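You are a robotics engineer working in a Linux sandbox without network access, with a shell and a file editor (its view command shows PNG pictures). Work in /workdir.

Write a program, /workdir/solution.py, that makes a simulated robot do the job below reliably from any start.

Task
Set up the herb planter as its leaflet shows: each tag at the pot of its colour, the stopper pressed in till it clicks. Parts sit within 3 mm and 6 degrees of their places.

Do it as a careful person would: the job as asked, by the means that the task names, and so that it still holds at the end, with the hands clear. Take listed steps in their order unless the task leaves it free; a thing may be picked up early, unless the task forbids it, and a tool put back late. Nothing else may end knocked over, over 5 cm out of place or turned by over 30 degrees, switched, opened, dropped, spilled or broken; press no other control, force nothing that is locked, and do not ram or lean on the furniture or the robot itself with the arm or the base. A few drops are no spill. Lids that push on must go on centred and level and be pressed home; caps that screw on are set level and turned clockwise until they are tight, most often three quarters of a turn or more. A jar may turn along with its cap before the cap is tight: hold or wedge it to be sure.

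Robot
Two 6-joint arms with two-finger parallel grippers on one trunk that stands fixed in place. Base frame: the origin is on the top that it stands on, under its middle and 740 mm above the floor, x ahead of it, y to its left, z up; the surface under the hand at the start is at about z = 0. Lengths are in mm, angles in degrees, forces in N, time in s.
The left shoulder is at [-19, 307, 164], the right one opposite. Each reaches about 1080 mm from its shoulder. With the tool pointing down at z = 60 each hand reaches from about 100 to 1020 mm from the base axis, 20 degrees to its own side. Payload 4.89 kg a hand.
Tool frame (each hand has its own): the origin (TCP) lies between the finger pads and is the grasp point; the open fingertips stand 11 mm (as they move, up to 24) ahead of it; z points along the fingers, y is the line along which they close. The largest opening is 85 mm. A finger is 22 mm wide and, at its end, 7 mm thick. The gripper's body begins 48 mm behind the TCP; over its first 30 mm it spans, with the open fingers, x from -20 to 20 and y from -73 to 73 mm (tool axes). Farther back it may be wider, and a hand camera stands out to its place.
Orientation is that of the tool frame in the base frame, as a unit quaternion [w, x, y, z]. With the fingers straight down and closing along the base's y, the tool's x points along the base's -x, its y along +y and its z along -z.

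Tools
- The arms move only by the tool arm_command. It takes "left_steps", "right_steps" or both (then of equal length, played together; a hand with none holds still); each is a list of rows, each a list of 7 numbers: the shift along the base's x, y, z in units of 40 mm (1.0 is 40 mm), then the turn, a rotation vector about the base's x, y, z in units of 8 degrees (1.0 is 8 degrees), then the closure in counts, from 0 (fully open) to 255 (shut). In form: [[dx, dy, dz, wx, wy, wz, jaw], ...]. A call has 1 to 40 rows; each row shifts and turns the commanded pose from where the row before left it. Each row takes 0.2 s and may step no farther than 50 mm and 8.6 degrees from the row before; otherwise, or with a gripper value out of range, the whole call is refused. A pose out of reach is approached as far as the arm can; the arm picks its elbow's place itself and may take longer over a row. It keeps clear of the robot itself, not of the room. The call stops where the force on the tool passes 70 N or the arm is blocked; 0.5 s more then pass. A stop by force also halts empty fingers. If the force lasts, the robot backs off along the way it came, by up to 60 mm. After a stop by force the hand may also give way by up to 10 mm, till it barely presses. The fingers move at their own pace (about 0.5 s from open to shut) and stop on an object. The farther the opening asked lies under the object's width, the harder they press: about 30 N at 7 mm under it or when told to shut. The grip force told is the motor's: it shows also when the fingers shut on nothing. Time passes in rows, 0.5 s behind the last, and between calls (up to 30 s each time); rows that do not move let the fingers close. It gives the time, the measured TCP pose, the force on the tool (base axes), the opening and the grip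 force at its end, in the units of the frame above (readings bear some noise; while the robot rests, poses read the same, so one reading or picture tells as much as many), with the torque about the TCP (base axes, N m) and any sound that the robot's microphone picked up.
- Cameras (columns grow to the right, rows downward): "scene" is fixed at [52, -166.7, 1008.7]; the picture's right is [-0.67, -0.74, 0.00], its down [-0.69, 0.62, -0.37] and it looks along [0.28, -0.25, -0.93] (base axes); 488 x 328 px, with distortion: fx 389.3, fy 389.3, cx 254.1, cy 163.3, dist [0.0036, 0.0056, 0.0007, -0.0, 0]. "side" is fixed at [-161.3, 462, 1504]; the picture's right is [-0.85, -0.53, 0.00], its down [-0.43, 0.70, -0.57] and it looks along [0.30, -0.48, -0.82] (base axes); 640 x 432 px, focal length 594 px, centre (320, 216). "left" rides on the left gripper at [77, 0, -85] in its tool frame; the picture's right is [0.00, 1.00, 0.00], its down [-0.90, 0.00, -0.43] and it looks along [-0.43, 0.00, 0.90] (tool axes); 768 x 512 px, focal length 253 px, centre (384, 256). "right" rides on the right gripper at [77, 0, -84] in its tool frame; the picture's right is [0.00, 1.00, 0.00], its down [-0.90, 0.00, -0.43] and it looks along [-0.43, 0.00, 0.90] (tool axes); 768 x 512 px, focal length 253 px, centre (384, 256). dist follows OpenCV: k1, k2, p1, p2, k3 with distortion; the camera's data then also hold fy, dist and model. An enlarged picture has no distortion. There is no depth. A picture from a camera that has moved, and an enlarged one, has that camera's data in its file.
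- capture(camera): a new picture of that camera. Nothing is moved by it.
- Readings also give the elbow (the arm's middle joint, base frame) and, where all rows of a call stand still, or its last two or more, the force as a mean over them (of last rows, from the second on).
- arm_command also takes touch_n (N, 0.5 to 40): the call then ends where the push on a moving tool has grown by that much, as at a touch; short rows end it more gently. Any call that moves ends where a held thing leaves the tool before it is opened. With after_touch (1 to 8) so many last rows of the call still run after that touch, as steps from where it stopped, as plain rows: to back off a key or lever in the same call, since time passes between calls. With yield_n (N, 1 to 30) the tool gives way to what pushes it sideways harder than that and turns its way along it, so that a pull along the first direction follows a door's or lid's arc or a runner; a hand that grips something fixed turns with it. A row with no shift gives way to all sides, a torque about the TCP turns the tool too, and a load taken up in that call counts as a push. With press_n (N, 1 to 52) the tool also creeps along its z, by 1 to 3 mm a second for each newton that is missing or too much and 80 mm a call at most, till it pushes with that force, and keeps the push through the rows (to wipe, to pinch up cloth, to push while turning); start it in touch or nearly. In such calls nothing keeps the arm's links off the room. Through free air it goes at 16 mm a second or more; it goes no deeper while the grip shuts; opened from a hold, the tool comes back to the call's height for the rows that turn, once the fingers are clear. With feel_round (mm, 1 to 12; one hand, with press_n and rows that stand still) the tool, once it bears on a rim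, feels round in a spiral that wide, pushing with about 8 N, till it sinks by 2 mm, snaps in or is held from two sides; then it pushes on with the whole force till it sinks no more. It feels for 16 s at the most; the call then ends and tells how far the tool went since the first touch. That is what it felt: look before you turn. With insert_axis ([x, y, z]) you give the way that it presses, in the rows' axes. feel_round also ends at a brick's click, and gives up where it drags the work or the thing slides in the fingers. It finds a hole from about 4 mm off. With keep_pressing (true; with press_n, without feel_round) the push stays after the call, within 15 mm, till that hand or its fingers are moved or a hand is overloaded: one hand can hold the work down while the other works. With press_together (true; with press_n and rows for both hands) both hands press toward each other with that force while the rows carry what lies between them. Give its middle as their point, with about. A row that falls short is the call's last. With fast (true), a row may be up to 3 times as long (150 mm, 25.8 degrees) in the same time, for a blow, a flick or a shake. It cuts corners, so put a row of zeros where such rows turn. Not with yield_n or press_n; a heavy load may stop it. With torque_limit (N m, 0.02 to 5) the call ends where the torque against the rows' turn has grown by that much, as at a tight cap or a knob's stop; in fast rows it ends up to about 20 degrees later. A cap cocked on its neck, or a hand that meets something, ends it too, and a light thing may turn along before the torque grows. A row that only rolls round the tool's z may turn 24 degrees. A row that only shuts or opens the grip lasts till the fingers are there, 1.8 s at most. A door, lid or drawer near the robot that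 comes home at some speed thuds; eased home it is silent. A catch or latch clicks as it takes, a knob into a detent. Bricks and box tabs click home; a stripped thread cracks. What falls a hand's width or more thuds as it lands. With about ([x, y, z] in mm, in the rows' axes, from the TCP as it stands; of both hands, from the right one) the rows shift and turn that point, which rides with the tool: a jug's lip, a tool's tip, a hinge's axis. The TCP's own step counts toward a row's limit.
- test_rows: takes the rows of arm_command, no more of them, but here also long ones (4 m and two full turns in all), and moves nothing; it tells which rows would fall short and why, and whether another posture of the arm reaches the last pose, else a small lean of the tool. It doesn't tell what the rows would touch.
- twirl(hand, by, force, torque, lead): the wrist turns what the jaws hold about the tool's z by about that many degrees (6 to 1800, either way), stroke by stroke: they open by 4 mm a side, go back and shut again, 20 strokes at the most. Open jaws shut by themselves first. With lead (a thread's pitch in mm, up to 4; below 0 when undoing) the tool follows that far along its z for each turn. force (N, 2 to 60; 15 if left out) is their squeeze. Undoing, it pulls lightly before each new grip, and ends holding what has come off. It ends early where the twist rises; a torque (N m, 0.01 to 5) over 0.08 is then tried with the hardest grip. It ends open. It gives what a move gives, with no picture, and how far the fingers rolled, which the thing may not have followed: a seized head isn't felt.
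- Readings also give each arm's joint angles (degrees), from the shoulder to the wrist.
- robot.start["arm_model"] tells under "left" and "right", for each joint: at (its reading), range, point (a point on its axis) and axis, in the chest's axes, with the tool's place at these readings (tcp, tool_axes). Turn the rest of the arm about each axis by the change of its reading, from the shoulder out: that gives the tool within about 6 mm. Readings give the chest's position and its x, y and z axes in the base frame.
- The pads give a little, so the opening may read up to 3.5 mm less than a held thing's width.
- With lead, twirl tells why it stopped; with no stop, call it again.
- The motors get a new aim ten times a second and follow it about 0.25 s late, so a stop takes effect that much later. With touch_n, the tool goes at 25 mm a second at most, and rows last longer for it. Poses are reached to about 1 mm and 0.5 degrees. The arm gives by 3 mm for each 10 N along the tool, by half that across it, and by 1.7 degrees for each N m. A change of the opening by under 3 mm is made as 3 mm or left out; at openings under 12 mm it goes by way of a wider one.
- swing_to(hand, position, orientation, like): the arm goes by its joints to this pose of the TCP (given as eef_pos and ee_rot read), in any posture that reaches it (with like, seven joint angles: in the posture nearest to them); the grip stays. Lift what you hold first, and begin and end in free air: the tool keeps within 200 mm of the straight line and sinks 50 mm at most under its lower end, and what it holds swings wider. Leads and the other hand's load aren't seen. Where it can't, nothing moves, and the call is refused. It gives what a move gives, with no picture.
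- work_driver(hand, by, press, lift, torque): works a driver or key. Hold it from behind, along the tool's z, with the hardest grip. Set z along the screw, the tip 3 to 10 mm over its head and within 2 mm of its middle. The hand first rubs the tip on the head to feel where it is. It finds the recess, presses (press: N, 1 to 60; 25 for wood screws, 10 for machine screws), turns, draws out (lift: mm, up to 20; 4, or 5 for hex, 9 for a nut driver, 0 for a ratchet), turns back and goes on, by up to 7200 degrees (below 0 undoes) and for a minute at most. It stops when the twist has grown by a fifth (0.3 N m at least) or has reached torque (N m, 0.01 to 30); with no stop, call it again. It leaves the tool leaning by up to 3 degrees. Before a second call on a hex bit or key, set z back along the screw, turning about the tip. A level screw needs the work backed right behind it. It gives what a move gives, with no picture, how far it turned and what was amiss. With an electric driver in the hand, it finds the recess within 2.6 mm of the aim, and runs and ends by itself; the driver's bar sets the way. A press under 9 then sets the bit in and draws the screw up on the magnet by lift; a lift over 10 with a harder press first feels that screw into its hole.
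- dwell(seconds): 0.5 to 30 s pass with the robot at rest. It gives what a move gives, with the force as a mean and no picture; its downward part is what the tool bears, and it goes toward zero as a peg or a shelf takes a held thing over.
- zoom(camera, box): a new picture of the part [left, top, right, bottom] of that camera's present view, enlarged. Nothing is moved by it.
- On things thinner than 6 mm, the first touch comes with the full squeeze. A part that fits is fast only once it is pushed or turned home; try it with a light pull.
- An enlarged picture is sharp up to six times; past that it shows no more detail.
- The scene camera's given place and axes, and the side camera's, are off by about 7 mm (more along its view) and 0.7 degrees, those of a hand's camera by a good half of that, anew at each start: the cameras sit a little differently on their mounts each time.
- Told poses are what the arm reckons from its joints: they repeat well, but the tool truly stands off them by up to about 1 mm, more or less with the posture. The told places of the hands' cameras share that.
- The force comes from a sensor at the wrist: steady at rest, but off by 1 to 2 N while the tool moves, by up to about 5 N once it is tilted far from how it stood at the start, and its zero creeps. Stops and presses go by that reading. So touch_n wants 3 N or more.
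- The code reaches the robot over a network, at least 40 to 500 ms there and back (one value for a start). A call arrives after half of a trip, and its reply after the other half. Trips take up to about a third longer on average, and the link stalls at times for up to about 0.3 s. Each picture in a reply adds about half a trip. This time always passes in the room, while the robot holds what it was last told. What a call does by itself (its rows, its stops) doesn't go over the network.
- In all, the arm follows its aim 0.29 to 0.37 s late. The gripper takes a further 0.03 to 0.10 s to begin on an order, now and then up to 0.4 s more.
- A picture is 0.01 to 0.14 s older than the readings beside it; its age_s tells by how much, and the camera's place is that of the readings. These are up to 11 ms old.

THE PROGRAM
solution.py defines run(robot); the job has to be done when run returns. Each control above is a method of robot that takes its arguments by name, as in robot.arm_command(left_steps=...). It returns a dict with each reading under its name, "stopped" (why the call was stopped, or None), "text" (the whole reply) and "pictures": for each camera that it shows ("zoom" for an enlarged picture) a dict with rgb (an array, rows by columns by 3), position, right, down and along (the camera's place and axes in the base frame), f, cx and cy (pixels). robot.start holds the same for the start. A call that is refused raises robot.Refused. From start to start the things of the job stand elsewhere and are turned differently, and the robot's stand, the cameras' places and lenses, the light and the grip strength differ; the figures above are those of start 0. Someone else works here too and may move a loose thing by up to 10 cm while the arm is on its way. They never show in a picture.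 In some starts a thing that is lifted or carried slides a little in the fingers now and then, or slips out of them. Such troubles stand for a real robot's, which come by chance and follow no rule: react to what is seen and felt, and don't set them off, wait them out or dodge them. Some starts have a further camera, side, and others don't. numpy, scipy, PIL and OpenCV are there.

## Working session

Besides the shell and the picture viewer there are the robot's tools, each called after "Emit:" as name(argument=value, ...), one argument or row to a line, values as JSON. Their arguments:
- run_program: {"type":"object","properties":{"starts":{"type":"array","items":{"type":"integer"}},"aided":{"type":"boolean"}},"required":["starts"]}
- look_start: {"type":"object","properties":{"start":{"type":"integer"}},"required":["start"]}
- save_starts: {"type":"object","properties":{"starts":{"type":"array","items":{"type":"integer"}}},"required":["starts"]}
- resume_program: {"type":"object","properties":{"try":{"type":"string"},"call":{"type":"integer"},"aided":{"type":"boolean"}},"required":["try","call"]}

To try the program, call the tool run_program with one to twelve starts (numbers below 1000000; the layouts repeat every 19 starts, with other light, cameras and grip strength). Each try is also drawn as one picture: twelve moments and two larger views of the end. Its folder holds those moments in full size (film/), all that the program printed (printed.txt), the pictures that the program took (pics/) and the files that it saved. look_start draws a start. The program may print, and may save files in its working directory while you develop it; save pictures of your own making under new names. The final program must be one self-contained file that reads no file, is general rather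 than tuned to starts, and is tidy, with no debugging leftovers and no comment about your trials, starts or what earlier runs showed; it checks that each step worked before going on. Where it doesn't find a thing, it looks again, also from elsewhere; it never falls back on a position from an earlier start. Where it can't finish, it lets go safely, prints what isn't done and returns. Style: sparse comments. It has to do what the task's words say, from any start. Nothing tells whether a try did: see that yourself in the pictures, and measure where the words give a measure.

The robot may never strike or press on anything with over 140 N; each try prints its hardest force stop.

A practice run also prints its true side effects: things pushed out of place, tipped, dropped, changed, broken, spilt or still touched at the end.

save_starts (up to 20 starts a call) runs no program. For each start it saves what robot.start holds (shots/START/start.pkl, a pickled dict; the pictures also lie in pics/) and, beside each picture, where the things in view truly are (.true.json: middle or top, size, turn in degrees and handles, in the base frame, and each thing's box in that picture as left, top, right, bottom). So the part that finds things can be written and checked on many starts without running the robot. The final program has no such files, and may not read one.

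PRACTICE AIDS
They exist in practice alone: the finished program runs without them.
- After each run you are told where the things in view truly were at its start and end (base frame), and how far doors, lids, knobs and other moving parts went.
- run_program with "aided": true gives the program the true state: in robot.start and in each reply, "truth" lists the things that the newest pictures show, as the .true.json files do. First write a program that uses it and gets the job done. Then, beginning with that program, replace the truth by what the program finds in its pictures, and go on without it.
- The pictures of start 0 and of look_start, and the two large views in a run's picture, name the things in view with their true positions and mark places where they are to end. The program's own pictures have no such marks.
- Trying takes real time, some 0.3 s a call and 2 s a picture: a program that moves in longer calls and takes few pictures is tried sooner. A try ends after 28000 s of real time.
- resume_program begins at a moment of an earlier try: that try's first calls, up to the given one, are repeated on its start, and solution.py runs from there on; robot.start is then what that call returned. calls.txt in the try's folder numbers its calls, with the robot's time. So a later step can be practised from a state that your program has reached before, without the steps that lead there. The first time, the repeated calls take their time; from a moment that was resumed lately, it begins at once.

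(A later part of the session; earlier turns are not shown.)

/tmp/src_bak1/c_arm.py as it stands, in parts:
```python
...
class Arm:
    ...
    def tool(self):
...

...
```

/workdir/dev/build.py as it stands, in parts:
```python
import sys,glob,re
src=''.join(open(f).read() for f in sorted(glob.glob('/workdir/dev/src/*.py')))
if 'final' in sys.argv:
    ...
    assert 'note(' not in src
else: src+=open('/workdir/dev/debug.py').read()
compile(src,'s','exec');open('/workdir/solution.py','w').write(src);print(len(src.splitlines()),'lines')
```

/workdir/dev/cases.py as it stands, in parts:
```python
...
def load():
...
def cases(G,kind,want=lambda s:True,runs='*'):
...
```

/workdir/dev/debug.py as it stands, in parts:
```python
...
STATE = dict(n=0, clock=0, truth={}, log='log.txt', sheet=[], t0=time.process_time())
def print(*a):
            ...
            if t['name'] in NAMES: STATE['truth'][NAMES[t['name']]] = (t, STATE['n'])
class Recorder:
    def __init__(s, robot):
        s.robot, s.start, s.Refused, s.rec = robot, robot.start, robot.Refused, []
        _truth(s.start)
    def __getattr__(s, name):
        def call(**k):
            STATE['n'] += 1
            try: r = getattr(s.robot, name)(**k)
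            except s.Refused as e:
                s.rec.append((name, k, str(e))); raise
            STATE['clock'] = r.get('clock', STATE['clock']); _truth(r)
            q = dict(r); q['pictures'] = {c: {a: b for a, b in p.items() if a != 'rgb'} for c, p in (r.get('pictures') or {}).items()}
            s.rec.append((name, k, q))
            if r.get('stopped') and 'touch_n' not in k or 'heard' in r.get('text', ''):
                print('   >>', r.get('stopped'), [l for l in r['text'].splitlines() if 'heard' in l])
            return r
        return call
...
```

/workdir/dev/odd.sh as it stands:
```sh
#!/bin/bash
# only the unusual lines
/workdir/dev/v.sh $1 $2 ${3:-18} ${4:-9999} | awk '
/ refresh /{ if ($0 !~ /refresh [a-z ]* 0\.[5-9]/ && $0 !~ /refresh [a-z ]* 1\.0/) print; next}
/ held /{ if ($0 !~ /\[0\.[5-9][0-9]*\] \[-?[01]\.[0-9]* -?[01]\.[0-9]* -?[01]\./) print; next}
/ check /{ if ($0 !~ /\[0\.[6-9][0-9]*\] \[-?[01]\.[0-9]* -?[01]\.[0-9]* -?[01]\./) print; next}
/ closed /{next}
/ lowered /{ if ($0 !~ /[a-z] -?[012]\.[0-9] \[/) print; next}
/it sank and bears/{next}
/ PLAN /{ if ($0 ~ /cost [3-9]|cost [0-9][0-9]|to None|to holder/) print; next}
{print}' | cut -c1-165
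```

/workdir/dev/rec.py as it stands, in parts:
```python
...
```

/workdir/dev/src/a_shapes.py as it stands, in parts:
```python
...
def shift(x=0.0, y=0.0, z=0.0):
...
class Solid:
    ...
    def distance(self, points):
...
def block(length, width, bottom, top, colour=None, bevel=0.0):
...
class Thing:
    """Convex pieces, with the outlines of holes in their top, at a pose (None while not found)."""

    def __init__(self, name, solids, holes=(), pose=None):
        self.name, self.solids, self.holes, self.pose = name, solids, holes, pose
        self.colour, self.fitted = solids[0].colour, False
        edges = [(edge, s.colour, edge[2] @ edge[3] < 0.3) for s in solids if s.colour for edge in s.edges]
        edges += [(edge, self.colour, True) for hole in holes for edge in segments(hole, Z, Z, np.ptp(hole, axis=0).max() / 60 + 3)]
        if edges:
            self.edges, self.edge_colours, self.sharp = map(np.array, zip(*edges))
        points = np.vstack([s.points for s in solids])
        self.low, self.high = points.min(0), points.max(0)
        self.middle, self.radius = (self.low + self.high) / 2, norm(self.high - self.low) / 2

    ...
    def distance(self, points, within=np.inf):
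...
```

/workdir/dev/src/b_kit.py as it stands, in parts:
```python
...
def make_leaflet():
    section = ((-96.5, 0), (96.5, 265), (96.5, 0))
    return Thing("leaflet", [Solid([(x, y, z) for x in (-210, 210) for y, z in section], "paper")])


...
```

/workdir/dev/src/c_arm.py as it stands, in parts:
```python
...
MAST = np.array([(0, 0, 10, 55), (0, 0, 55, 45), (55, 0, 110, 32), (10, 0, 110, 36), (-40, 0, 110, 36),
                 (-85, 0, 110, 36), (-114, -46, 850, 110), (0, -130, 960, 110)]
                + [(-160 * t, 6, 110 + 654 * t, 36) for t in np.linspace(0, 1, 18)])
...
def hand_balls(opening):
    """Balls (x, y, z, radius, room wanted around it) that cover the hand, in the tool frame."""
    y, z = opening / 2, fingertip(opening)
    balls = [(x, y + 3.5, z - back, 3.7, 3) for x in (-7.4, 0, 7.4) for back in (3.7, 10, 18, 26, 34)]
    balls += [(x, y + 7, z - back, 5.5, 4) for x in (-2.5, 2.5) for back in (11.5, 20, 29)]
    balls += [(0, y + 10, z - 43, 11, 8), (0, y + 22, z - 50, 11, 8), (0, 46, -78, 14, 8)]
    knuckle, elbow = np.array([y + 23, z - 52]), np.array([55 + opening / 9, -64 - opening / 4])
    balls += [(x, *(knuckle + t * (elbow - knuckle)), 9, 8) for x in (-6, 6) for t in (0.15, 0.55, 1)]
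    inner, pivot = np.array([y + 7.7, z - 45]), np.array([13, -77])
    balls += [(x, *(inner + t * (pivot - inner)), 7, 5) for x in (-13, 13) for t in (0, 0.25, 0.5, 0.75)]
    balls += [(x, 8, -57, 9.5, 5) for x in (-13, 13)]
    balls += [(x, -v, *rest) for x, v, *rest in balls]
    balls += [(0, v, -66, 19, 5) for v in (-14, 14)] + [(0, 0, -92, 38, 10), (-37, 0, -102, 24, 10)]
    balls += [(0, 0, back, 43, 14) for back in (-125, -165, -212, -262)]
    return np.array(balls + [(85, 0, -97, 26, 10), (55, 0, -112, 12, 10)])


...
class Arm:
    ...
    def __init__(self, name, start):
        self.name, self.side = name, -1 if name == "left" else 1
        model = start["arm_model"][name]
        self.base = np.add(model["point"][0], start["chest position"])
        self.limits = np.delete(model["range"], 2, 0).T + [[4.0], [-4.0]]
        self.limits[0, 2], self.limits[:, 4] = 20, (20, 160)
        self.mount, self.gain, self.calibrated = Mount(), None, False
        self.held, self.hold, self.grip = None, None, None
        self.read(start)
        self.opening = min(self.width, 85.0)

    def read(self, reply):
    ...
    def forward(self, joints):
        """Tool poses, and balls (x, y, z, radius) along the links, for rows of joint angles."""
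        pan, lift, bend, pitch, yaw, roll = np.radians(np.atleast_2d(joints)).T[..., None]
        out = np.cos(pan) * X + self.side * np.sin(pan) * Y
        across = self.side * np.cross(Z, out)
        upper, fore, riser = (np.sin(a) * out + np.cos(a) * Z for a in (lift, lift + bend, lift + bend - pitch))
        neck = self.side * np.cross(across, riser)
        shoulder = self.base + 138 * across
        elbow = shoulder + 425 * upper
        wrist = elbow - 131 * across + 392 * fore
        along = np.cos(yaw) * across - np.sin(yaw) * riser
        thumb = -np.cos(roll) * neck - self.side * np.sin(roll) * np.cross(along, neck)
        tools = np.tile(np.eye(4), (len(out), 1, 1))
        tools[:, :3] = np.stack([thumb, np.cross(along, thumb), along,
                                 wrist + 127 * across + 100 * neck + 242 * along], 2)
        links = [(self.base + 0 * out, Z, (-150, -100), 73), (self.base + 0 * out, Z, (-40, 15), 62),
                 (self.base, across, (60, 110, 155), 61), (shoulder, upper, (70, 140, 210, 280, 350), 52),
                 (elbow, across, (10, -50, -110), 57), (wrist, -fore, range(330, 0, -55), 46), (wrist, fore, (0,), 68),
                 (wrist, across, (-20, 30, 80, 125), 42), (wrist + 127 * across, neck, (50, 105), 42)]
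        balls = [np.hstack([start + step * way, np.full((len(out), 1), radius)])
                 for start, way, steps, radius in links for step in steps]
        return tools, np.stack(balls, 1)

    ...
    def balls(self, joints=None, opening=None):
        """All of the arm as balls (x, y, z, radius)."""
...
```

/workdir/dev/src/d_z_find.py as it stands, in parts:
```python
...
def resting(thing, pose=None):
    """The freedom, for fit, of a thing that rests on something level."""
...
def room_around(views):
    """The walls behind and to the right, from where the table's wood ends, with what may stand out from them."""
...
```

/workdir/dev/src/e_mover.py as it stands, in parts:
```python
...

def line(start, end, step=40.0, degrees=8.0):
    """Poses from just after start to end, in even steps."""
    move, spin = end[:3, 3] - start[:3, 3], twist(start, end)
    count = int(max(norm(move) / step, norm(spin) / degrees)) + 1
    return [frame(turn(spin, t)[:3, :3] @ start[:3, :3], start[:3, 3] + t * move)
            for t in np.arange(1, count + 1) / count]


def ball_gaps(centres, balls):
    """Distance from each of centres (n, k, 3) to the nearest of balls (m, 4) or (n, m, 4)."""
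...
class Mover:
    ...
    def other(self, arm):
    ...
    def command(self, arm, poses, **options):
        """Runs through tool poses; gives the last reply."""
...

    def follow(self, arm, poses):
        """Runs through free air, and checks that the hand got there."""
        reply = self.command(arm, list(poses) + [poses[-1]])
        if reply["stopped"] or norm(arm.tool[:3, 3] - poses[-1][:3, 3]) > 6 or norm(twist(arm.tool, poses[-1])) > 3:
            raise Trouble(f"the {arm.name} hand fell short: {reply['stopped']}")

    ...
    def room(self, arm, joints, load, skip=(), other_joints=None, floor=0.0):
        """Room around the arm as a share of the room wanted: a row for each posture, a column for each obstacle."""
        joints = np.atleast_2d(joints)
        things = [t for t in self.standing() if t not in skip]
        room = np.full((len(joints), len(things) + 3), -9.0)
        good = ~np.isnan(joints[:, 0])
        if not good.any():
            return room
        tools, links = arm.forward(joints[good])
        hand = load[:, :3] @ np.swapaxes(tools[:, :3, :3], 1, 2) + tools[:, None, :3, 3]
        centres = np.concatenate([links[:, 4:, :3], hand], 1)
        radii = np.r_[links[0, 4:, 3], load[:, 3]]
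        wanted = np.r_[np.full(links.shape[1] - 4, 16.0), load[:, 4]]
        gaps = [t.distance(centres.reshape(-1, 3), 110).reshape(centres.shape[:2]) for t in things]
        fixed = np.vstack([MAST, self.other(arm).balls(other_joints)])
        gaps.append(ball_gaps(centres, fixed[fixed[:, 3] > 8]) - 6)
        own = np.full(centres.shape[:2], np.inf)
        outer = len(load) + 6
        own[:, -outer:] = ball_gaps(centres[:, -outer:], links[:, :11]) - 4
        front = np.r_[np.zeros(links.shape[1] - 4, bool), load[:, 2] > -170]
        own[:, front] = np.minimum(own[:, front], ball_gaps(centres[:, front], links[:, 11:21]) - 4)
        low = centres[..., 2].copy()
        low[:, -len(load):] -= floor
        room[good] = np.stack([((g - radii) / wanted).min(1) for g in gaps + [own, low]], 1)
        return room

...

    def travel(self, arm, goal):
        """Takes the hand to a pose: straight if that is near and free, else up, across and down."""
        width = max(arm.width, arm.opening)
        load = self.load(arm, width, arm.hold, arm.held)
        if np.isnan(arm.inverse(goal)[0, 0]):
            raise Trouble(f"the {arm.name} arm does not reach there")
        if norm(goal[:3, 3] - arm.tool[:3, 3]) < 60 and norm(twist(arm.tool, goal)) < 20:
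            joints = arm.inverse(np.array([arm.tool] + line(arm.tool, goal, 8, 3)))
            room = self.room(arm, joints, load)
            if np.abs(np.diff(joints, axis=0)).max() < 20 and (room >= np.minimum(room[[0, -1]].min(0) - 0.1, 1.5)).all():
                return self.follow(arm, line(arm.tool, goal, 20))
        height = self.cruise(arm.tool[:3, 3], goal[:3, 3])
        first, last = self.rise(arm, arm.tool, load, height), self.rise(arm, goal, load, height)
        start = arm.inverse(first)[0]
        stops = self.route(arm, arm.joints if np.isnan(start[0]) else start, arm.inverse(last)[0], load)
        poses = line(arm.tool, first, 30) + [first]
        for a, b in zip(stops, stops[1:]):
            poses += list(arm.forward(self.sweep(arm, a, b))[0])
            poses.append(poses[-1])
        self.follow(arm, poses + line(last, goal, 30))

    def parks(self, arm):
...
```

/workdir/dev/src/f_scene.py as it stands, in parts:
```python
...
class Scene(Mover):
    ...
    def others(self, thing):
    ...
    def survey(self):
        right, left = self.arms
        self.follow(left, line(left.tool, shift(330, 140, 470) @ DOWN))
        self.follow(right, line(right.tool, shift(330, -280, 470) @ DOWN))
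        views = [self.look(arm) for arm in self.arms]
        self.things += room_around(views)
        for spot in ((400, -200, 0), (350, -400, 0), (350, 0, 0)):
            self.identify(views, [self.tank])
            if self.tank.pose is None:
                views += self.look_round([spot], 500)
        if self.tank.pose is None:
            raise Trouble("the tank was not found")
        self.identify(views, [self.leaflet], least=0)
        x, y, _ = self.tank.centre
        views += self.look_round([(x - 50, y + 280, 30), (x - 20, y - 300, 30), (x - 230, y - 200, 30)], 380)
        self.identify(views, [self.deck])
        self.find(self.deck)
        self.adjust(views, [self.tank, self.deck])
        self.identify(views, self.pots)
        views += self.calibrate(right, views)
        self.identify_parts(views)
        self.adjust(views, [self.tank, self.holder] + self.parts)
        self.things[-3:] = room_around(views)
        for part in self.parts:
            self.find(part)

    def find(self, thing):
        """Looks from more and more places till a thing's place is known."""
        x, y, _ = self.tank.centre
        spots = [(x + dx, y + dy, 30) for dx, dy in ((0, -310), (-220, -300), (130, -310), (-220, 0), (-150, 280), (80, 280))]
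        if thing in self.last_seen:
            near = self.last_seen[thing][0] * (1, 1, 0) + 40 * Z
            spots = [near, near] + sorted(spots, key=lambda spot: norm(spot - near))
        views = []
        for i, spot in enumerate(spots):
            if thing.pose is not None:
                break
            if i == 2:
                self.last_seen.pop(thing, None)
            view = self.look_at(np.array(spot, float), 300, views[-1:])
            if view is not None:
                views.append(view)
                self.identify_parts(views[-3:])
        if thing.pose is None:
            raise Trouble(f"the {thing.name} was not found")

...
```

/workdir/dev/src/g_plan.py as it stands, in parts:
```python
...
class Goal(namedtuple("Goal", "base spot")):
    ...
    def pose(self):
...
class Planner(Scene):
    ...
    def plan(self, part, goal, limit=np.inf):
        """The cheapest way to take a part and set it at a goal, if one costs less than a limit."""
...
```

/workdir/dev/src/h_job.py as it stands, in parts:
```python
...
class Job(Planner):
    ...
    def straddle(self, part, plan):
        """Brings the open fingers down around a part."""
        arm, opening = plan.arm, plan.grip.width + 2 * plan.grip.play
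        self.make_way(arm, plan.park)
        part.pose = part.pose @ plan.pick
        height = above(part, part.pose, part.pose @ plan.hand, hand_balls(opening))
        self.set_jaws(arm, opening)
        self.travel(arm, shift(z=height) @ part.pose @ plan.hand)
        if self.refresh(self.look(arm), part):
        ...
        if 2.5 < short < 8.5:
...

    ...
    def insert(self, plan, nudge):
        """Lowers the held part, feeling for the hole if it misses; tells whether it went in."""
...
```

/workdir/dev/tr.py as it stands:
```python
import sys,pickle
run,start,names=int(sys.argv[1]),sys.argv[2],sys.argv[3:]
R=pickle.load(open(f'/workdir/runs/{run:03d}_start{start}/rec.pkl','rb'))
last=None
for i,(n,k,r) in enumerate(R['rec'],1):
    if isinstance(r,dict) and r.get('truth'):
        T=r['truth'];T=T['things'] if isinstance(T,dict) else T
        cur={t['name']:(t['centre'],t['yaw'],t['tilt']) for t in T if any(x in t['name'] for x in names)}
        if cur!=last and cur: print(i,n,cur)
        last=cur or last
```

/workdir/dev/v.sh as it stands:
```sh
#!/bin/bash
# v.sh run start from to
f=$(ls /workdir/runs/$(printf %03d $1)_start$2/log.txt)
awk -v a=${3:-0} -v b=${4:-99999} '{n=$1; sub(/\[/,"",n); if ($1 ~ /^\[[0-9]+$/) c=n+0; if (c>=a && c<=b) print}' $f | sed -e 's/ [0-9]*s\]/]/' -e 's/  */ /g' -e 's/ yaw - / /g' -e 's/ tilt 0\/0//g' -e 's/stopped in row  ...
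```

```bash
cd /workdir && export OMP_NUM_THREADS=1; python dev/rec.py 22 51 25 28 | cut -c1-170; dev/odd.sh 22 51 26 45; python dev/tr.py 22 51 'planter deck' | cut -c1-100 | head -5; python dev/rec.py 22 54 74 77 | cut -c1-170; dev/odd.sh 22 54 75 110;  python dev/tr.py 22 54 'gauge tube' | cut -c1-100 | head -6; dev/v.sh 22 50 38 60 | grep -E "PLAN|push|lower|felt"; python dev/rec.py 22 50 53 58 | cut -c1-170
```

```text
25 r 3 {} want [203.4 -97.2  35.2] got [203.3 -97.2  35.4] F [-0.6  0.1  0.3] w 20.7 jaw 7  
26 r 3 {} want [203.3 -97.2  54.4] got [203.2 -97.4  54.6] F [-0.4  0.2 -1.7] w 20.7 jaw 7  
27 r 10 {} want [ 302.4 -113.7  225.5] got [229.  -97.3 130.2] F [-0.3  0.1  0.5] w 6.7 jaw 7 stopped in row 5 (right hand): the held thing left 
28 r 3 {} want [229.  -97.3 130.2] got [229.2 -97.2 130. ] F [-0.6 -0.4  0.6] w 48.8 jaw 49  
[27] >> the held thing left the tool []
[27] Fitting the deck: what the hand held has slipped out
[31] identify deck 0.62 [204. -92.2 8.5] | err [-0. -0.2 -0.5] yaw 0.2
[37] identify deck 0.77 [204.1 -92. 8.5] | err [0.1 0. -0.5] yaw 0.2
[37] check deck [0.94] [-16.6 -179.2 -60.9 -0. -0. 6.3] | err [0.1 0. -0.5] yaw 0.2 | err [0.2 1. 0.3] yaw -0.1
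1 arm_command {'planter deck': ([193.0, -95.0, 9.0], -78.0, 0)}
26 arm_command {'planter deck': ([193.0, -95.0, 28.0], -78.0, 0)}
27 arm_command {'planter deck': ([204.0, -92.0, 9.0], -84.0, 0)}
44 arm_command {'planter deck': ([204.0, -93.0, 9.0], -84.0, 0)}
45 arm_command {'planter deck': ([204.0, -93.0, 27.0], -84.0, 0)}
74 l 3 {} want [ 261.8 -475.8   66.8] got [ 261.8 -475.8   67. ] F [-2.7 -1.7  2.8] w 21.4 jaw 8  
75 l 7 {} want [ 261.8 -475.8  119. ] got [ 261.9 -475.9  119.6] F [-3.  -1.8  0.8] w 21.4 jaw 8  
76 l 16 {} want [ 415.1 -203.7  166.3] got [ 290.7 -454.1  191.3] F [-3.1 -0.9  1.6] w 9.0 jaw 8 stopped in row 6 (left hand): the held thing left  ['heard: thud']
77 l 3 {} want [ 290.7 -454.1  191.3] got [ 290.8 -454.   191.3] F [-3.  -0.9  2.1] w 33.5 jaw 34  
[76] >> the held thing left the tool ['heard: thud']
[76] Fitting the gauge tube: what the hand held has slipped out
[80] identify gauge tube 0.46 [248. -484.6 31. ] | err [-0. -0.6 0. ]
[86] identify gauge tube 0.51 [248.1 -484.4 31. ] | err [0.1 -0.4 0. ]
[86] check gauge tube [0.84] [268.3 -156.1 -37.5 0. 0. 90.1] | err [0.1 -0.4 0. ] | err [0.7 -0.2 -1.3] yaw -0.1
1 arm_command {'gauge tube': ([247.0, -484.0, 31.0], 158.0, 0)}
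74 arm_command {'gauge tube': ([247.0, -484.0, 31.0], 158.0, 1)}
75 arm_command {'gauge tube': ([247.0, -484.0, 84.0], 158.0, 1)}
76 arm_command {'gauge tube': ([248.0, -484.0, 31.0], 130.0, 0)}
93 arm_command {'gauge tube': ([247.0, -484.0, 31.0], 130.0, 1)}
94 arm_command {'gauge tube': ([247.0, -484.0, 84.0], 130.0, 1)}
[40] PLAN stopper right cost 2.5 lean -60 w24 hand [0. -14.2 36.2] to deck [413.2 -265.3 68.9]
[54] lowered stopper 2.5 [-1.3 1.2 2.6]
[56] pushed stopper 1.1 True [-4.3 2.5 37.4]
[60] PLAN gauge tube right cost 0.3 lean -10 w22 hand [0. -3.1 74.1] to deck [455. -265.3 37.5]
53 r 2 {} want [ 427.  -274.1  117. ] got [ 427.3 -273.5  117.7] F [-1.5  1.1  1. ] w 24.5 jaw 10  
54 r 8 {'touch_n': 5} want [ 427.3 -273.5   96. ] got [ 427.3 -273.9  107.5] F [-1.3  1.2  2.6] w 24.5 jaw 10 stopped in row 6 (right hand): the force on the to 
55 r 10 {'press_n': 36, 'insert_axis': [0, 0, -1]} want [ 427.3 -273.9  107.5] got [ 428.  -274.   105.9] F [-4.6  2.2 37.3] w 24.5 jaw 10  ['heard: snap']
56 r 1 {} want [ 428.  -274.   105.9] got [ 428.  -274.   105.8] F [-4.3  2.5 37.4] w 24.5 jaw 10  
57 r 3 {} want [ 428.  -274.   105.8] got [ 427.9 -273.8  105.9] F [-1.   1.4  1. ] w 36.0 jaw 36  
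58 r 4 {} want [ 427.9 -273.8  130.9] got [ 427.5 -274.1  120.9] F [-1.2  1.2  0.8] w 36.0 jaw 36  
```

```bash
cd /workdir && export OMP_NUM_THREADS=1; cat > /tmp/t12.py <<'E'
import sys,re; sys.path.insert(0,'/workdir/dev')
from cases import *
np.set_printoptions(suppress=True,precision=0,linewidth=200)
G=load();globals().update({k:G[k] for k in ('fit','shift','turn','Z','carry','inv','norm','MAST','ball_gaps','hand_balls','Thing','block')})
run,start,call,side=sys.argv[1:5]
R=pickle.load(open(f'/workdir/runs/{int(run):03d}_start{start}/rec.pkl','rb'))
for s,job,part,views in cases(G,'sight_held',lambda s:s['views'][0]['n']<=int(call),f'{int(run):03d}'):
    if s['id'].split(':')[1]==start: things=[(t.name,Thing(t.name,t.solids,pose=t.pose.copy())) for t in job.things if t.pose is not None];T=job.tank.centre
things+=[('side',Thing("w",[block(3000,400,0,2000)],pose=shift(0,T[1]-640))),('sill',Thing('sill',[block(2000,134,245,287)],pose=shift(T[0]-1135,T[1]-440)))]
a=G['Arm'](side,R['start']);a.read(R['rec'][int(call)-1][2]);B=a.balls()
print(a.joints,T);print(B[20:28])
for n,t in things:
    g=t.distance(B[:,:3])-B[:,3];I=np.r_[4:28,len(B)-8:len(B)];i=I[g[I].argmin()]
    if g[i]<70: print(n,i,round(g[i]),B[i])
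E
python /tmp/t12.py 22 50 55 right; ls runs/022_start50/pics | sed -n 1,400p | grep -E "^0?5[3-7]" | head; ls runs/022_start50/film; grep -n "^5[3-8] " runs/022_start50/calls.txt
```

```text
[-10.  26. 103.  67.  72.   9.] [ 433. -160.   34.]
[[ 502. -492.  338.   46.]
 [ 545. -499.  304.   68.]
 [ 541. -519.  304.   42.]
 [ 550. -470.  304.   42.]
 [ 559. -420.  304.   42.]
 [ 566. -376.  304.   42.]
 [ 590. -378.  260.   42.]
 [ 616. -383.  212.   42.]]
tank 111 44 [ 521. -328.  120.   24.]
leaflet 115 18 [ 629. -391.  226.   43.]
deck 110 35 [ 499. -315.  148.   38.]
stopper 110 57 [ 499. -315.  148.   38.]
side 21 32 [ 545. -499.  304.   68.]
057_right.json
057_right.png
00_0s.png
01_22s.png
02_84s.png
03_104s.png
04_129s.png
05_154s.png
06_193s.png
07_229s.png
08_276s.png
09_324s.png
10_406s.png
11_468s.png
53:53 153.8 s arm_command
54:54 155.6 s arm_command
55:55 158.3 s arm_command
56:56 159.3 s arm_command
57:57 161.7 s arm_command
58:58 163.3 s arm_command
```

```bash
cd /workdir && grep -h "      leaflet" runs/022*/log.txt | sed 's/.*|//' | cut -c1-60 | tr '\n' ';'; python - <<'E'
import cv2,glob
a=cv2.imread('/workdir/runs/022_start50/film/05_154s.png');print(a.shape)
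cv2.imwrite('/tmp/p.png',a)
E
```

```text
 err [ 0.5  5.  -0.5] yaw -0.7 tilt 0/0; err [ 2.1 -2.9 -0.5] yaw -0.1 tilt 0/0; err [-0.1 -0.9 -0.5] yaw -1.2 tilt 0/0; err [-11.9   1.1  -0.5] yaw 4.2 tilt 0/0; err [ 1.5 -0.6 -0.5] yaw -0.6 tilt 0/0 (old 15); err [ 6.4  0.7 -0.5] yaw -0.3 tilt 0/0; err [-1.9  2.5 -0.5] yaw -1.5 tilt 0/0; err [-1.7 -5.4 -0.5] yaw -4.6 tilt 0/0; err [ 2.9  2.7 -0.5] yaw 0.2 tilt 0/0; err [-4.1 -9.2 -0.5] yaw -2.0 tilt 0/0; err [ 4.9  2.  -0.5] yaw -0.6 tilt 0/0; err [-10.5   0.7  -0.5] yaw -4.5 tilt 0/0;(400, 640, 3)
```

View /tmp/p.png

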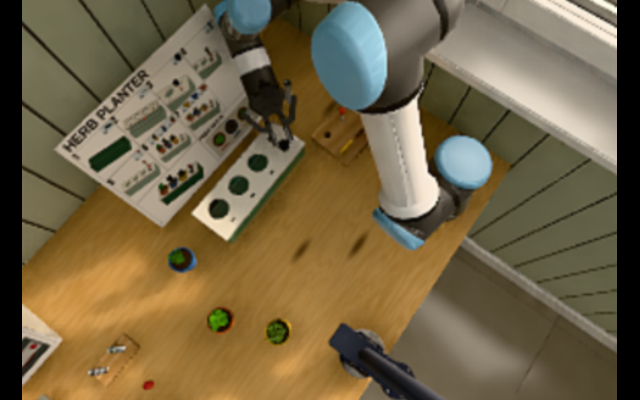

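```bash
cd /workdir && python - <<'E'
def sub(f,a,b,n=1):
    p='dev/src/'+f if f[1]=='_' else f;s=open(p).read();assert s.count(a)>=1,(f,a);open(p,'w').write(s.replace(a,b) if n==0 else s.replace(a,b,n))
sub('c_arm.py','''    balls += [(0, 0, back, 43, 14) for back in (-125, -165, -212, -262)]
''','''    balls += [(0, 0, back, 43, 14) for back in (-125, -165, -212)] + [(0, 0, -265, 54, 14)]
''')
sub('c_arm.py','''(wrist, across, (-20, 30, 80, 125), 42), (wrist + 127 * across, neck, (50, 105), 42)]''','''(wrist, across, (40, 85), 42), (wrist + 127 * across, neck, (-22,), 54), (wrist + 127 * across, neck, (20, 60, 105), 42)]''')
sub('c_arm.py','self.limits[0, 2], self.limits[:, 4] = 20, (20, 160)','self.limits[:, 2], self.limits[:, 4] = (20, 157), (20, 160)')
sub('e_mover.py','''        gaps = [t.distance(centres.reshape(-1, 3), 110).reshape(centres.shape[:2]) for t in things]
        fixed = np.vstack([MAST, self.other(arm).balls(other_joints)])
        gaps.append(ball_gaps(centres, fixed[fixed[:, 3] > 8]) - 6)
''','''        gaps = [t.distance(centres.reshape(-1, 3), 130).reshape(centres.shape[:2]) - t.berth for t in things]
        fixed = np.vstack([self.other(arm).balls(other_joints), MAST])
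        fixed[:11, 3] += BODY_BERTH
        links[:, :11, 3] += BODY_BERTH
        gaps.append(ball_gaps(centres, fixed[fixed[:, 3] > 8]) - 6)
''')
sub('e_mover.py','''def line(''','''# the robot keeps its hands this much farther from the balls of an arm's foot, shoulder and upper arm
BODY_BERTH = np.array([25, 25, 10, 10, 10, 18, 18, 10, 10, 10, 10])


def line(''')
sub('a_shapes.py','''holes=(), pose=None):
        self.name, self.solids, self.holes, self.pose = name, solids, holes, pose''','''holes=(), pose=None, berth=0):
        self.name, self.solids, self.holes, self.pose, self.berth = name, solids, holes, pose, berth''')
sub('b_kit.py','''for y, z in section], "paper")])''','''for y, z in section], "paper")], berth=8)''')
sub('f_scene.py','''        self.things[-3:] = room_around(views)
''','''        fit(views, {self.leaflet: resting(self.leaflet)}, self.others(None), (12,) + REACHES)
        self.things[-3:] = room_around(views)
''')
sub('f_scene.py','''        spots = [(x + dx, y + dy, 30) for dx, dy in ((0, -310), (-220, -300), (130, -310), (-220, 0), (-150, 280), (80, 280))]
''','''        spots = [(x + dx, y + dy, 30) for dx, dy in ((0, -310), (-220, -300), (130, -310), (-220, 0), (-150, 280), (80, 280),
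                                                     (60, 0), (-280, 200), (-150, 480), (80, 480))]
''')
sub('e_mover.py','''    def follow(self, arm, poses):
        """Runs through free air, and checks that the hand got there."""
        reply = self.command(arm, list(poses) + [poses[-1]])
''','''    def follow(self, arm, poses, **options):
        """Runs through free air, and checks that the hand got there."""
        reply = self.command(arm, list(poses) + [poses[-1]], **options)
''')
sub('e_mover.py','''    def travel(self, arm, goal):
        """Takes the hand to a pose: straight if that is near and free, else up, across and down."""''','''    def travel(self, arm, goal, gently=False):
        """Takes the hand to a pose: straight if that is near and free, else up, across and (gently) down."""''')
sub('e_mover.py','''        self.follow(arm, poses + line(last, goal, 30))
''','''        if gently:
            self.follow(arm, poses)
            self.follow(arm, line(arm.tool, goal, 10), touch_n=9)
        else:
            self.follow(arm, poses + line(last, goal, 30))
''')
sub('h_job.py','self.travel(arm, shift(z=height) @ part.pose @ plan.hand)','self.travel(arm, shift(z=height) @ part.pose @ plan.hand, gently=True)')
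sub('dev/debug.py','''            STATE['n'] += 1
''','''            STATE['n'] += 1
            fake = name == 'arm_command' and _drop(k)
''')
sub('dev/debug.py','''            STATE['clock'] = r.get''','''            if fake: r = dict(r, stopped='the held thing left the tool')
            STATE['clock'] = r.get''')
sub('dev/debug.py','''class Recorder:''','''DROPS = 0.0
def _drop(k):
    job = STATE['job']; rng = STATE.setdefault('rng', np.random.default_rng(int(abs(job.arms[0].tool[0, 3] * 10) + job.arms[1].tool[2, 3] * 1000)))
    for a in job.arms:
        rows = k.get(a.name + '_steps')
        if rows and a.held and len(k) == 1 and len(rows) > 9 and sum(r[2] > 0 for r in rows[:2]) and np.abs(np.array(rows)[:, :2]).sum() > 2 and a.held.name not in STATE.setdefault('seen', set()):
            STATE['seen'].add(a.held.name)
            if rng.random() < DROPS:
                i = int(rng.integers(0, 6)); jaw = rows[0][6]
                k[a.name + '_steps'] = rows[:i] + [r[:6] + [max(jaw - 3 * (min(a.grip.width, 14) + 7), 0)] for r in rows[i:i + 3]] + [[0] * 6 + [jaw]] * 2
                print('DROP', a.held.name, i); return True
class Recorder:''')
sub('dev/build.py',"else: src+=open('/workdir/dev/debug.py').read()","else: src+=open('/workdir/dev/debug.py').read().replace('DROPS = 0.0','DROPS = '+(sys.argv[2] if 'drop' in sys.argv else '0.0'))")
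E
export OMP_NUM_THREADS=1; python dev/build.py drop 0.45; python dev/tplan.py | sort -n | cut -c1-200 | grep -E "FAIL|STAGE| [5-9]\.[0-9] | [0-9][0-9]\.[0-9] "
```

```text
1798 lines
1 r0 1.4 -10v26|r0 6.1 -20v14 t6|r0 0.8 -20v17|r0 1.0 -10v26|r0 1.1 -0v37|r0 1.1 -0v37|r0 1.2 -0v37|r0 1.2 10v46|r0 1.9 -30v6|l0 4.5 -30Fv1
7 l0 2.2 -0v36|STAGE None|r0 10.5 -80v46|l0 1.1 -30v7|r0 1.3 -20v16|r0 1.1 -0v37|l0 1.1 -0v37|r0 1.2 -0v37|r0 0.9 -0v36|r0 1.9 10v46|r0 3.1 -30Fv1
8 l0 2.1 -0v36|r0 1.9 -30v7|l0 0.9 10v47|l0 1.3 -20v16|r0 1.0 -0v37|l0 1.0 -0v37|r0 1.1 -0v37|l0 1.0 -0v36|r0 5.7 -50Fv21|STAGE holder|l0 3.8 20Fv52 t5
14 l0 3.1 10v47|r0 5.0 -50v11|l0 1.5 -50v13|r0 1.3 -20v16|r0 1.1 -0v37|r0 1.1 -0v37|r0 1.2 -0v37|l0 1.1 -10v26|r0 5.2 -0v38|l0 3.1 -30Fv1
17 r0 1.1 -0v36|STAGE None|l0 7.0 -80v45|l0 0.4 -10v26|l0 0.9 -10v26|l0 1.1 -0v37|r0 1.0 -0v37|l0 1.7 10v47|l0 1.0 -0v36|l0 1.2 -0v36|l0 3.1 -30Fv1
18 l0 2.1 -0v36|STAGE None|r0 9.7 -120v81 t7|l0 0.3 10v45|r0 0.6 -0v37|r0 1.1 -0v37|r0 1.0 -0v37|r0 1.2 -0v37|r0 1.9 10v45|r0 1.2 -10v26|r0 3.5 -0v36
```

Emit:
run_program(
  starts=[57,61,62,63,64,66,67,68],
  aided=true,
)

```text
start 57: the program ran to its end; ended at 844 s after 346 calls; force stops 0; side effects: none; picture: runs/023_start57/film.png
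truly, at the start (base frame, mm): planter deck middle [302.0, -355.0, 9.0], turned -90.0 degrees; orange basil pot middle [309.0, -116.0, 46.0], turned -33.0 degrees; orange basil tag middle [238.0, -611.0, 27.0], turned -89.0 degrees; blue chive pot middle [426.0, -145.0, 57.0], turned -35.0 degrees; blue chive tag middle [239.0, -666.0, 27.0], turned -89.0 degrees; yellow thyme pot middle [162.0, -204.0, 44.0], turned -142.0 degrees; yellow thyme tag middle [237.0, -556.0, 27.0], turned -89.0 degrees; gauge tube middle [374.0, -727.0, 31.0], turned 70.0 degrees; gauge float middle [300.0, -609.0, 41.0], turned -89.0 degrees; filler stopper middle [417.0, -746.0, 12.0], turned 95.0 degrees; return spring middle [428.0, 103.0, 40.0], turned -90.0 degrees; planter parts holder middle [270.0, -610.0, 12.0], turned -89.0 degrees; return spring middle [428.0, 157.0, 40.0], turned -90.0 degrees; post cap middle [333.0, 125.0, 10.0], turned -90.0 degrees; spring holder middle [428.0, 130.0, 16.0], turned -90.0 degrees; palm grip middle [263.0, 140.0, 17.0], turned -90.0 degrees
truly, at the end (base frame, mm): planter deck middle [433.0, -361.0, 70.0], turned -90.0 degrees; orange basil pot middle [442.0, -261.0, 80.0], turned -63.0 degrees; orange basil tag middle [400.0, -261.0, 82.0], turned -90.0 degrees; blue chive pot middle [442.0, -331.0, 91.0], turned -65.0 degrees; blue chive tag middle [380.0, -642.0, 3.0], turned -107.0 degrees; yellow thyme pot middle [442.0, -400.0, 78.0], turned -173.0 degrees; yellow thyme tag middle [400.0, -401.0, 82.0], turned 90.0 degrees; gauge tube middle [455.0, -467.0, 69.0], turned 151.0 degrees; gauge float middle [455.0, -467.0, 80.0], turned -49.0 degrees; filler stopper middle [414.0, -467.0, 81.0], turned 56.0 degrees
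[145 328s] Fitting the thyme pot: what the hand held has slipped out
[236 558s] Fitting the basil tag: what the hand held has slipped out
[275 637s] Fitting the chive tag: what the hand held has slipped out
[285 655s] Fitting the chive tag: no hand gets at the chive tag
[291 673s] Fitting the chive tag: no hand gets at the chive tag
[297 689s] Fitting the chive tag: no hand gets at the chive tag
[303 708s] Fitting the chive tag: no hand gets at the chive tag
[309 725s] Fitting the chive tag: no hand gets at the chive tag

start 61: the program ran to its end; ended at 604 s after 262 calls; force stops 0; side effects: none; picture: runs/023_start61/film.png
truly, at the start (base frame, mm): planter deck middle [131.0, -175.0, 9.0], turned -163.0 degrees; orange basil pot middle [349.0, 106.0, 46.0], turned -29.0 degrees; orange basil tag middle [337.0, -471.0, 27.0], turned -89.0 degrees; blue chive pot middle [502.0, 27.0, 57.0], turned -68.0 degrees; blue chive tag middle [339.0, -526.0, 27.0], turned -89.0 degrees; yellow thyme pot middle [225.0, 58.0, 44.0], turned 86.0 degrees; yellow thyme tag middle [336.0, -416.0, 27.0], turned -89.0 degrees; gauge tube middle [296.0, -333.0, 31.0], turned 32.0 degrees; gauge float middle [399.0, -470.0, 41.0], turned -89.0 degrees; filler stopper middle [326.0, -601.0, 12.0], turned -154.0 degrees; planter parts holder middle [369.0, -470.0, 12.0], turned -89.0 degrees; herb planter leaflet middle [565.0, -273.0, 133.0], turned -86.0 degrees; planter tank middle [383.0, -210.0, 34.0], turned -90.0 degrees; return spring middle [378.0, 253.0, 40.0], turned -90.0 degrees
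truly, at the end (base frame, mm): planter deck middle [383.0, -210.0, 70.0], turned -90.0 degrees; orange basil pot middle [393.0, -110.0, 80.0], turned -49.0 degrees; orange basil tag middle [351.0, -110.0, 82.0], turned 90.0 degrees; blue chive pot middle [393.0, -180.0, 91.0], turned -78.0 degrees; blue chive tag middle [351.0, -180.0, 82.0], turned 90.0 degrees; yellow thyme pot middle [392.0, -250.0, 78.0], turned 36.0 degrees; yellow thyme tag middle [350.0, -250.0, 82.0], turned -90.0 degrees; gauge tube middle [404.0, -317.0, 69.0], turned 3.0 degrees; gauge float middle [403.0, -317.0, 80.0], turned -10.0 degrees; filler stopper middle [363.0, -316.0, 81.0], turned -104.0 degrees
[90 221s] Fitting the float: what the hand held has slipped out
[184 421s] Fitting the thyme tag: what the hand held has slipped out
[262 604s] The planter is set up.

start 62: the program ran to its end; ended at 738 s after 257 calls; force stops 0; side effects: none; picture: runs/023_start62/film.png
truly, at the start (base frame, mm): planter deck middle [151.0, -162.0, 9.0], turned -161.0 degrees; orange basil pot middle [369.0, 144.0, 46.0], turned 79.0 degrees; orange basil tag middle [322.0, -420.0, 27.0], turned -88.0 degrees; blue chive pot middle [371.0, 54.0, 57.0], turned -1.0 degrees; blue chive tag middle [324.0, -475.0, 27.0], turned -88.0 degrees; yellow thyme pot middle [277.0, 124.0, 44.0], turned 103.0 degrees; yellow thyme tag middle [320.0, -365.0, 27.0], turned -88.0 degrees; gauge tube middle [236.0, -311.0, 31.0], turned 136.0 degrees; gauge float middle [384.0, -418.0, 41.0], turned -88.0 degrees; filler stopper middle [343.0, -532.0, 12.0], turned -136.0 degrees; herb planter leaflet middle [646.0, -131.0, 133.0], turned -90.0 degrees; planter parts holder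 middle [354.0, -419.0, 12.0], turned -88.0 degrees; planter tank middle [433.0, -160.0, 34.0], turned -90.0 degrees; return spring middle [428.0, 303.0, 40.0], turned -90.0 degrees
truly, at the end (base frame, mm): planter deck middle [428.0, -160.0, 70.0], turned -90.0 degrees; orange basil pot middle [369.0, 144.0, 46.0], turned 79.0 degrees; orange basil tag middle [322.0, -420.0, 27.0], turned -88.0 degrees; blue chive pot middle [371.0, 54.0, 57.0], turned -1.0 degrees; blue chive tag middle [324.0, -475.0, 27.0], turned -88.0 degrees; yellow thyme pot middle [277.0, 124.0, 44.0], turned 103.0 degrees; yellow thyme tag middle [320.0, -365.0, 27.0], turned -88.0 degrees; gauge tube middle [447.0, -267.0, 69.0], turned 154.0 degrees; gauge float middle [392.0, -389.0, 27.0], turned 19.0 degrees; filler stopper middle [407.0, -266.0, 81.0], turned -140.0 degrees
[27 103s] Fitting the deck: what the hand held has slipped out
[88 271s] Fitting the stopper: what the hand held has slipped out
[174 484s] Fitting the float: what the hand held has slipped out
[192 528s] Fitting the float: the fingers did not close on the float
[202 552s] Fitting the float: no hand gets at the float
[208 574s] Fitting the float: no hand gets at the float
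[214 594s] Fitting the float: no hand gets at the float
[220 613s] Fitting the float: no hand gets at the float

start 63: the program ran to its end; ended at 1012 s after 378 calls; force stops 0; side effects: none; picture: runs/023_start63/film.png
truly, at the start (base frame, mm): planter deck middle [221.0, -162.0, 9.0], turned 38.0 degrees; orange basil pot middle [355.0, 186.0, 46.0], turned 122.0 degrees; orange basil tag middle [297.0, -415.0, 27.0], turned -98.0 degrees; blue chive pot middle [450.0, 70.0, 57.0], turned -132.0 degrees; blue chive tag middle [290.0, -469.0, 27.0], turned -98.0 degrees; yellow thyme pot middle [244.0, 65.0, 44.0], turned -124.0 degrees; yellow thyme tag middle [305.0, -361.0, 27.0], turned -98.0 degrees; gauge tube middle [516.0, -460.0, 31.0], turned 138.0 degrees; gauge float middle [359.0, -424.0, 41.0], turned -98.0 degrees; filler stopper middle [399.0, -541.0, 12.0], turned 84.0 degrees; planter tank middle [433.0, -160.0, 34.0], turned -90.0 degrees; planter parts holder middle [329.0, -419.0, 12.0], turned -98.0 degrees; herb planter leaflet middle [645.0, -62.0, 133.0], turned -91.0 degrees; return spring middle [428.0, 303.0, 40.0], turned -90.0 degrees
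truly, at the end (base frame, mm): planter deck middle [432.0, -160.0, 70.0], turned -90.0 degrees; orange basil pot middle [442.0, -60.0, 80.0], turned 147.0 degrees; orange basil tag middle [244.0, -365.0, 3.0], turned -142.0 degrees; blue chive pot middle [441.0, -130.0, 91.0], turned -151.0 degrees; blue chive tag middle [290.0, -468.0, 27.0], turned -98.0 degrees; yellow thyme pot middle [441.0, -201.0, 78.0], turned -165.0 degrees; yellow thyme tag middle [399.0, -200.0, 82.0], turned -90.0 degrees; gauge tube middle [453.0, -266.0, 69.0], turned 118.0 degrees; gauge float middle [453.0, -267.0, 80.0], turned -28.0 degrees; filler stopper middle [412.0, -266.0, 81.0], turned 55.0 degrees
[52 161s] Fitting the stopper: what the hand held has slipped out
[62 178s] Fitting the stopper: no hand gets at the stopper
[109 311s] Fitting the stopper: the fingers did not get around the stopper
[187 492s] Fitting the basil pot: the fingers did not get around the basil pot
[208 542s] Fitting the basil pot: what the hand held has slipped out
[306 757s] Fitting the basil tag: what the hand held has slipped out
[316 774s] Fitting the basil tag: no hand gets at the basil tag
[322 796s] Fitting the basil tag: no hand gets at the basil tag

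start 64: the program ran to its end; ended at 819 s after 354 calls; force stops 0; side effects: none; picture: runs/023_start64/film.png
truly, at the start (base frame, mm): planter deck middle [207.0, -207.0, 9.0], turned 63.0 degrees; orange basil pot middle [306.0, 115.0, 46.0], turned -101.0 degrees; orange basil tag middle [397.0, -537.0, 27.0], turned -102.0 degrees; blue chive pot middle [564.0, 83.0, 57.0], turned 134.0 degrees; blue chive tag middle [385.0, -591.0, 27.0], turned -102.0 degrees; yellow thyme pot middle [268.0, 16.0, 44.0], turned -95.0 degrees; yellow thyme tag middle [408.0, -483.0, 27.0], turned -102.0 degrees; gauge tube middle [181.0, -480.0, 31.0], turned 77.0 degrees; gauge float middle [457.0, -550.0, 41.0], turned -102.0 degrees; filler stopper middle [504.0, -602.0, 12.0], turned 80.0 degrees; planter tank middle [433.0, -260.0, 34.0], turned -90.0 degrees; return spring middle [428.0, 203.0, 40.0], turned -90.0 degrees; herb planter leaflet middle [637.0, -246.0, 133.0], turned -86.0 degrees; post cap middle [333.0, 225.0, 10.0], turned -90.0 degrees; return spring middle [428.0, 257.0, 40.0], turned -90.0 degrees; spring holder middle [428.0, 230.0, 16.0], turned -90.0 degrees
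truly, at the end (base frame, mm): planter deck middle [434.0, -260.0, 70.0], turned -90.0 degrees; orange basil pot middle [443.0, -160.0, 80.0], turned -141.0 degrees; orange basil tag middle [401.0, -160.0, 82.0], turned -90.0 degrees; blue chive pot middle [443.0, -230.0, 91.0], turned 109.0 degrees; blue chive tag middle [401.0, -229.0, 82.0], turned 90.0 degrees; yellow thyme pot middle [443.0, -300.0, 78.0], turned 80.0 degrees; yellow thyme tag middle [401.0, -300.0, 82.0], turned -90.0 degrees; gauge tube middle [455.0, -365.0, 69.0], turned 87.0 degrees; gauge float middle [455.0, -366.0, 80.0], turned -111.0 degrees; filler stopper middle [414.0, -366.0, 81.0], turned -45.0 degrees
[34 116s] Fitting the deck: what the hand held has slipped out
[80 234s] Fitting the stopper: what the hand held has slipped out
[202 494s] Fitting the chive pot: what the hand held has slipped out
[241 582s] Fitting the thyme pot: what the hand held has slipped out
[301 711s] Fitting the basil tag: what the hand held has slipped out
[354 819s] The planter is set up.

start 66: the program ran to its end; ended at 757 s after 315 calls; force stops 0; side effects: none; picture: runs/023_start66/film.png
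truly, at the start (base frame, mm): planter deck middle [195.0, -75.0, 9.0], turned 86.0 degrees; orange basil pot middle [359.0, 261.0, 46.0], turned -94.0 degrees; orange basil tag middle [281.0, -359.0, 27.0], turned -99.0 degrees; blue chive pot middle [391.0, 120.0, 57.0], turned -106.0 degrees; blue chive tag middle [272.0, -414.0, 27.0], turned -99.0 degrees; yellow thyme pot middle [197.0, 229.0, 44.0], turned 30.0 degrees; yellow thyme tag middle [290.0, -305.0, 27.0], turned -99.0 degrees; gauge tube middle [483.0, -486.0, 31.0], turned -35.0 degrees; gauge float middle [342.0, -369.0, 41.0], turned -99.0 degrees; filler stopper middle [329.0, -486.0, 12.0], turned 13.0 degrees; planter parts holder middle [313.0, -365.0, 12.0], turned -99.0 degrees; planter tank middle [383.0, -110.0, 34.0], turned -90.0 degrees; herb planter leaflet middle [595.0, -131.0, 133.0], turned -89.0 degrees
truly, at the end (base frame, mm): planter deck middle [382.0, -109.0, 70.0], turned -90.0 degrees; orange basil pot middle [391.0, -9.0, 80.0], turned -118.0 degrees; orange basil tag middle [350.0, -8.0, 82.0], turned -90.0 degrees; blue chive pot middle [391.0, -80.0, 91.0], turned -125.0 degrees; blue chive tag middle [350.0, -78.0, 82.0], turned -91.0 degrees; yellow thyme pot middle [391.0, -149.0, 78.0], turned -123.0 degrees; yellow thyme tag middle [349.0, -149.0, 82.0], turned -91.0 degrees; gauge tube middle [403.0, -215.0, 69.0], turned 27.0 degrees; gauge float middle [402.0, -215.0, 80.0], turned -43.0 degrees; filler stopper middle [362.0, -215.0, 81.0], turned -69.0 degrees
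[72 184s] Fitting the gauge tube: what the hand held has slipped out
[141 350s] Fitting the float: what the hand held has slipped out
[220 539s] Fitting the thyme pot: what the hand held has slipped out
[315 756s] The planter is set up.

start 67: the program ran to its end; ended at 1308 s after 482 calls; force stops 0; side effects: none; picture: runs/023_start67/film.png
truly, at the start (base frame, mm): planter deck middle [180.0, -148.0, 9.0], turned -12.0 degrees; orange basil pot middle [283.0, 21.0, 46.0], turned -169.0 degrees; orange basil tag middle [314.0, -415.0, 27.0], turned -88.0 degrees; blue chive pot middle [444.0, 38.0, 57.0], turned -86.0 degrees; blue chive tag middle [316.0, -470.0, 27.0], turned -88.0 degrees; yellow thyme pot middle [177.0, 4.0, 44.0], turned 102.0 degrees; yellow thyme tag middle [311.0, -360.0, 27.0], turned -88.0 degrees; gauge tube middle [174.0, -308.0, 31.0], turned -153.0 degrees; gauge float middle [375.0, -413.0, 41.0], turned -88.0 degrees; filler stopper middle [382.0, -541.0, 12.0], turned 14.0 degrees; planter parts holder middle [346.0, -414.0, 12.0], turned -88.0 degrees; planter tank middle [433.0, -160.0, 34.0], turned -90.0 degrees; herb planter leaflet middle [620.0, -150.0, 133.0], turned -93.0 degrees
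truly, at the end (base frame, mm): planter deck middle [433.0, -160.0, 70.0], turned -90.0 degrees; orange basil pot middle [441.0, -60.0, 80.0], turned 144.0 degrees; orange basil tag middle [495.0, -399.0, 3.0], turned 42.0 degrees; blue chive pot middle [442.0, -130.0, 91.0], turned -95.0 degrees; blue chive tag middle [316.0, -471.0, 27.0], turned -88.0 degrees; yellow thyme pot middle [442.0, -199.0, 91.0], turned 113.0 degrees; yellow thyme tag middle [400.0, -200.0, 82.0], turned -90.0 degrees; gauge tube middle [454.0, -266.0, 69.0], turned 178.0 degrees; gauge float middle [455.0, -266.0, 80.0], turned -3.0 degrees; filler stopper middle [413.0, -266.0, 81.0], turned -172.0 degrees
[27 98s] Fitting the deck: what the hand held has slipped out
[73 207s] Fitting the stopper: what the hand held has slipped out
[81 232s] Fitting the stopper: things do not stand as they did
[91 256s] Fitting the stopper: the stopper is no longer in the fingers
[148 406s] Fitting the gauge tube: what the hand held has slipped out
[207 539s] Fitting the basil pot: what the hand held has slipped out
[225 579s] Fitting the basil pot: the fingers did not get around the basil pot
[260 658s] Fitting the chive pot: what the hand held has slipped out

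start 68: the program ran to its end; ended at 743 s after 300 calls; force stops 0; side effects: none; picture: runs/023_start68/film.png
truly, at the start (base frame, mm): planter deck middle [238.0, -110.0, 9.0], turned -90.0 degrees; orange basil pot middle [437.0, 186.0, 46.0], turned -66.0 degrees; orange basil tag middle [292.0, -409.0, 27.0], turned -62.0 degrees; blue chive pot middle [329.0, 128.0, 57.0], turned 52.0 degrees; blue chive tag middle [317.0, -457.0, 27.0], turned -62.0 degrees; yellow thyme pot middle [163.0, 123.0, 44.0], turned 111.0 degrees; yellow thyme tag middle [266.0, -360.0, 27.0], turned -62.0 degrees; gauge tube middle [114.0, -162.0, 31.0], turned -81.0 degrees; gauge float middle [347.0, -380.0, 41.0], turned -62.0 degrees; filler stopper middle [372.0, -429.0, 26.0], turned -62.0 degrees; planter parts holder middle [320.0, -394.0, 12.0], turned -62.0 degrees; planter tank middle [383.0, -110.0, 34.0], turned -90.0 degrees; herb planter leaflet middle [562.0, -180.0, 133.0], turned -89.0 degrees
truly, at the end (base frame, mm): planter deck middle [383.0, -109.0, 70.0], turned -90.0 degrees; orange basil pot middle [392.0, -10.0, 80.0], turned -86.0 degrees; orange basil tag middle [351.0, -8.0, 100.0], turned -89.0 degrees; blue chive pot middle [393.0, -79.0, 91.0], turned 32.0 degrees; blue chive tag middle [350.0, -79.0, 82.0], turned 90.0 degrees; yellow thyme pot middle [393.0, -150.0, 78.0], turned -135.0 degrees; yellow thyme tag middle [350.0, -149.0, 82.0], turned -90.0 degrees; gauge tube middle [404.0, -215.0, 69.0], turned -41.0 degrees; gauge float middle [404.0, -215.0, 80.0], turned 18.0 degrees; filler stopper middle [363.0, -215.0, 81.0], turned 25.0 degrees
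[58 184s] Fitting the stopper: what the hand held has slipped out
[117 309s] Fitting the float: what the hand held has slipped out
[192 481s] Fitting the thyme pot: what the hand held has slipped out
[249 617s] Fitting the basil tag: what the hand held has slipped out
[300 743s] The planter is set up.
```

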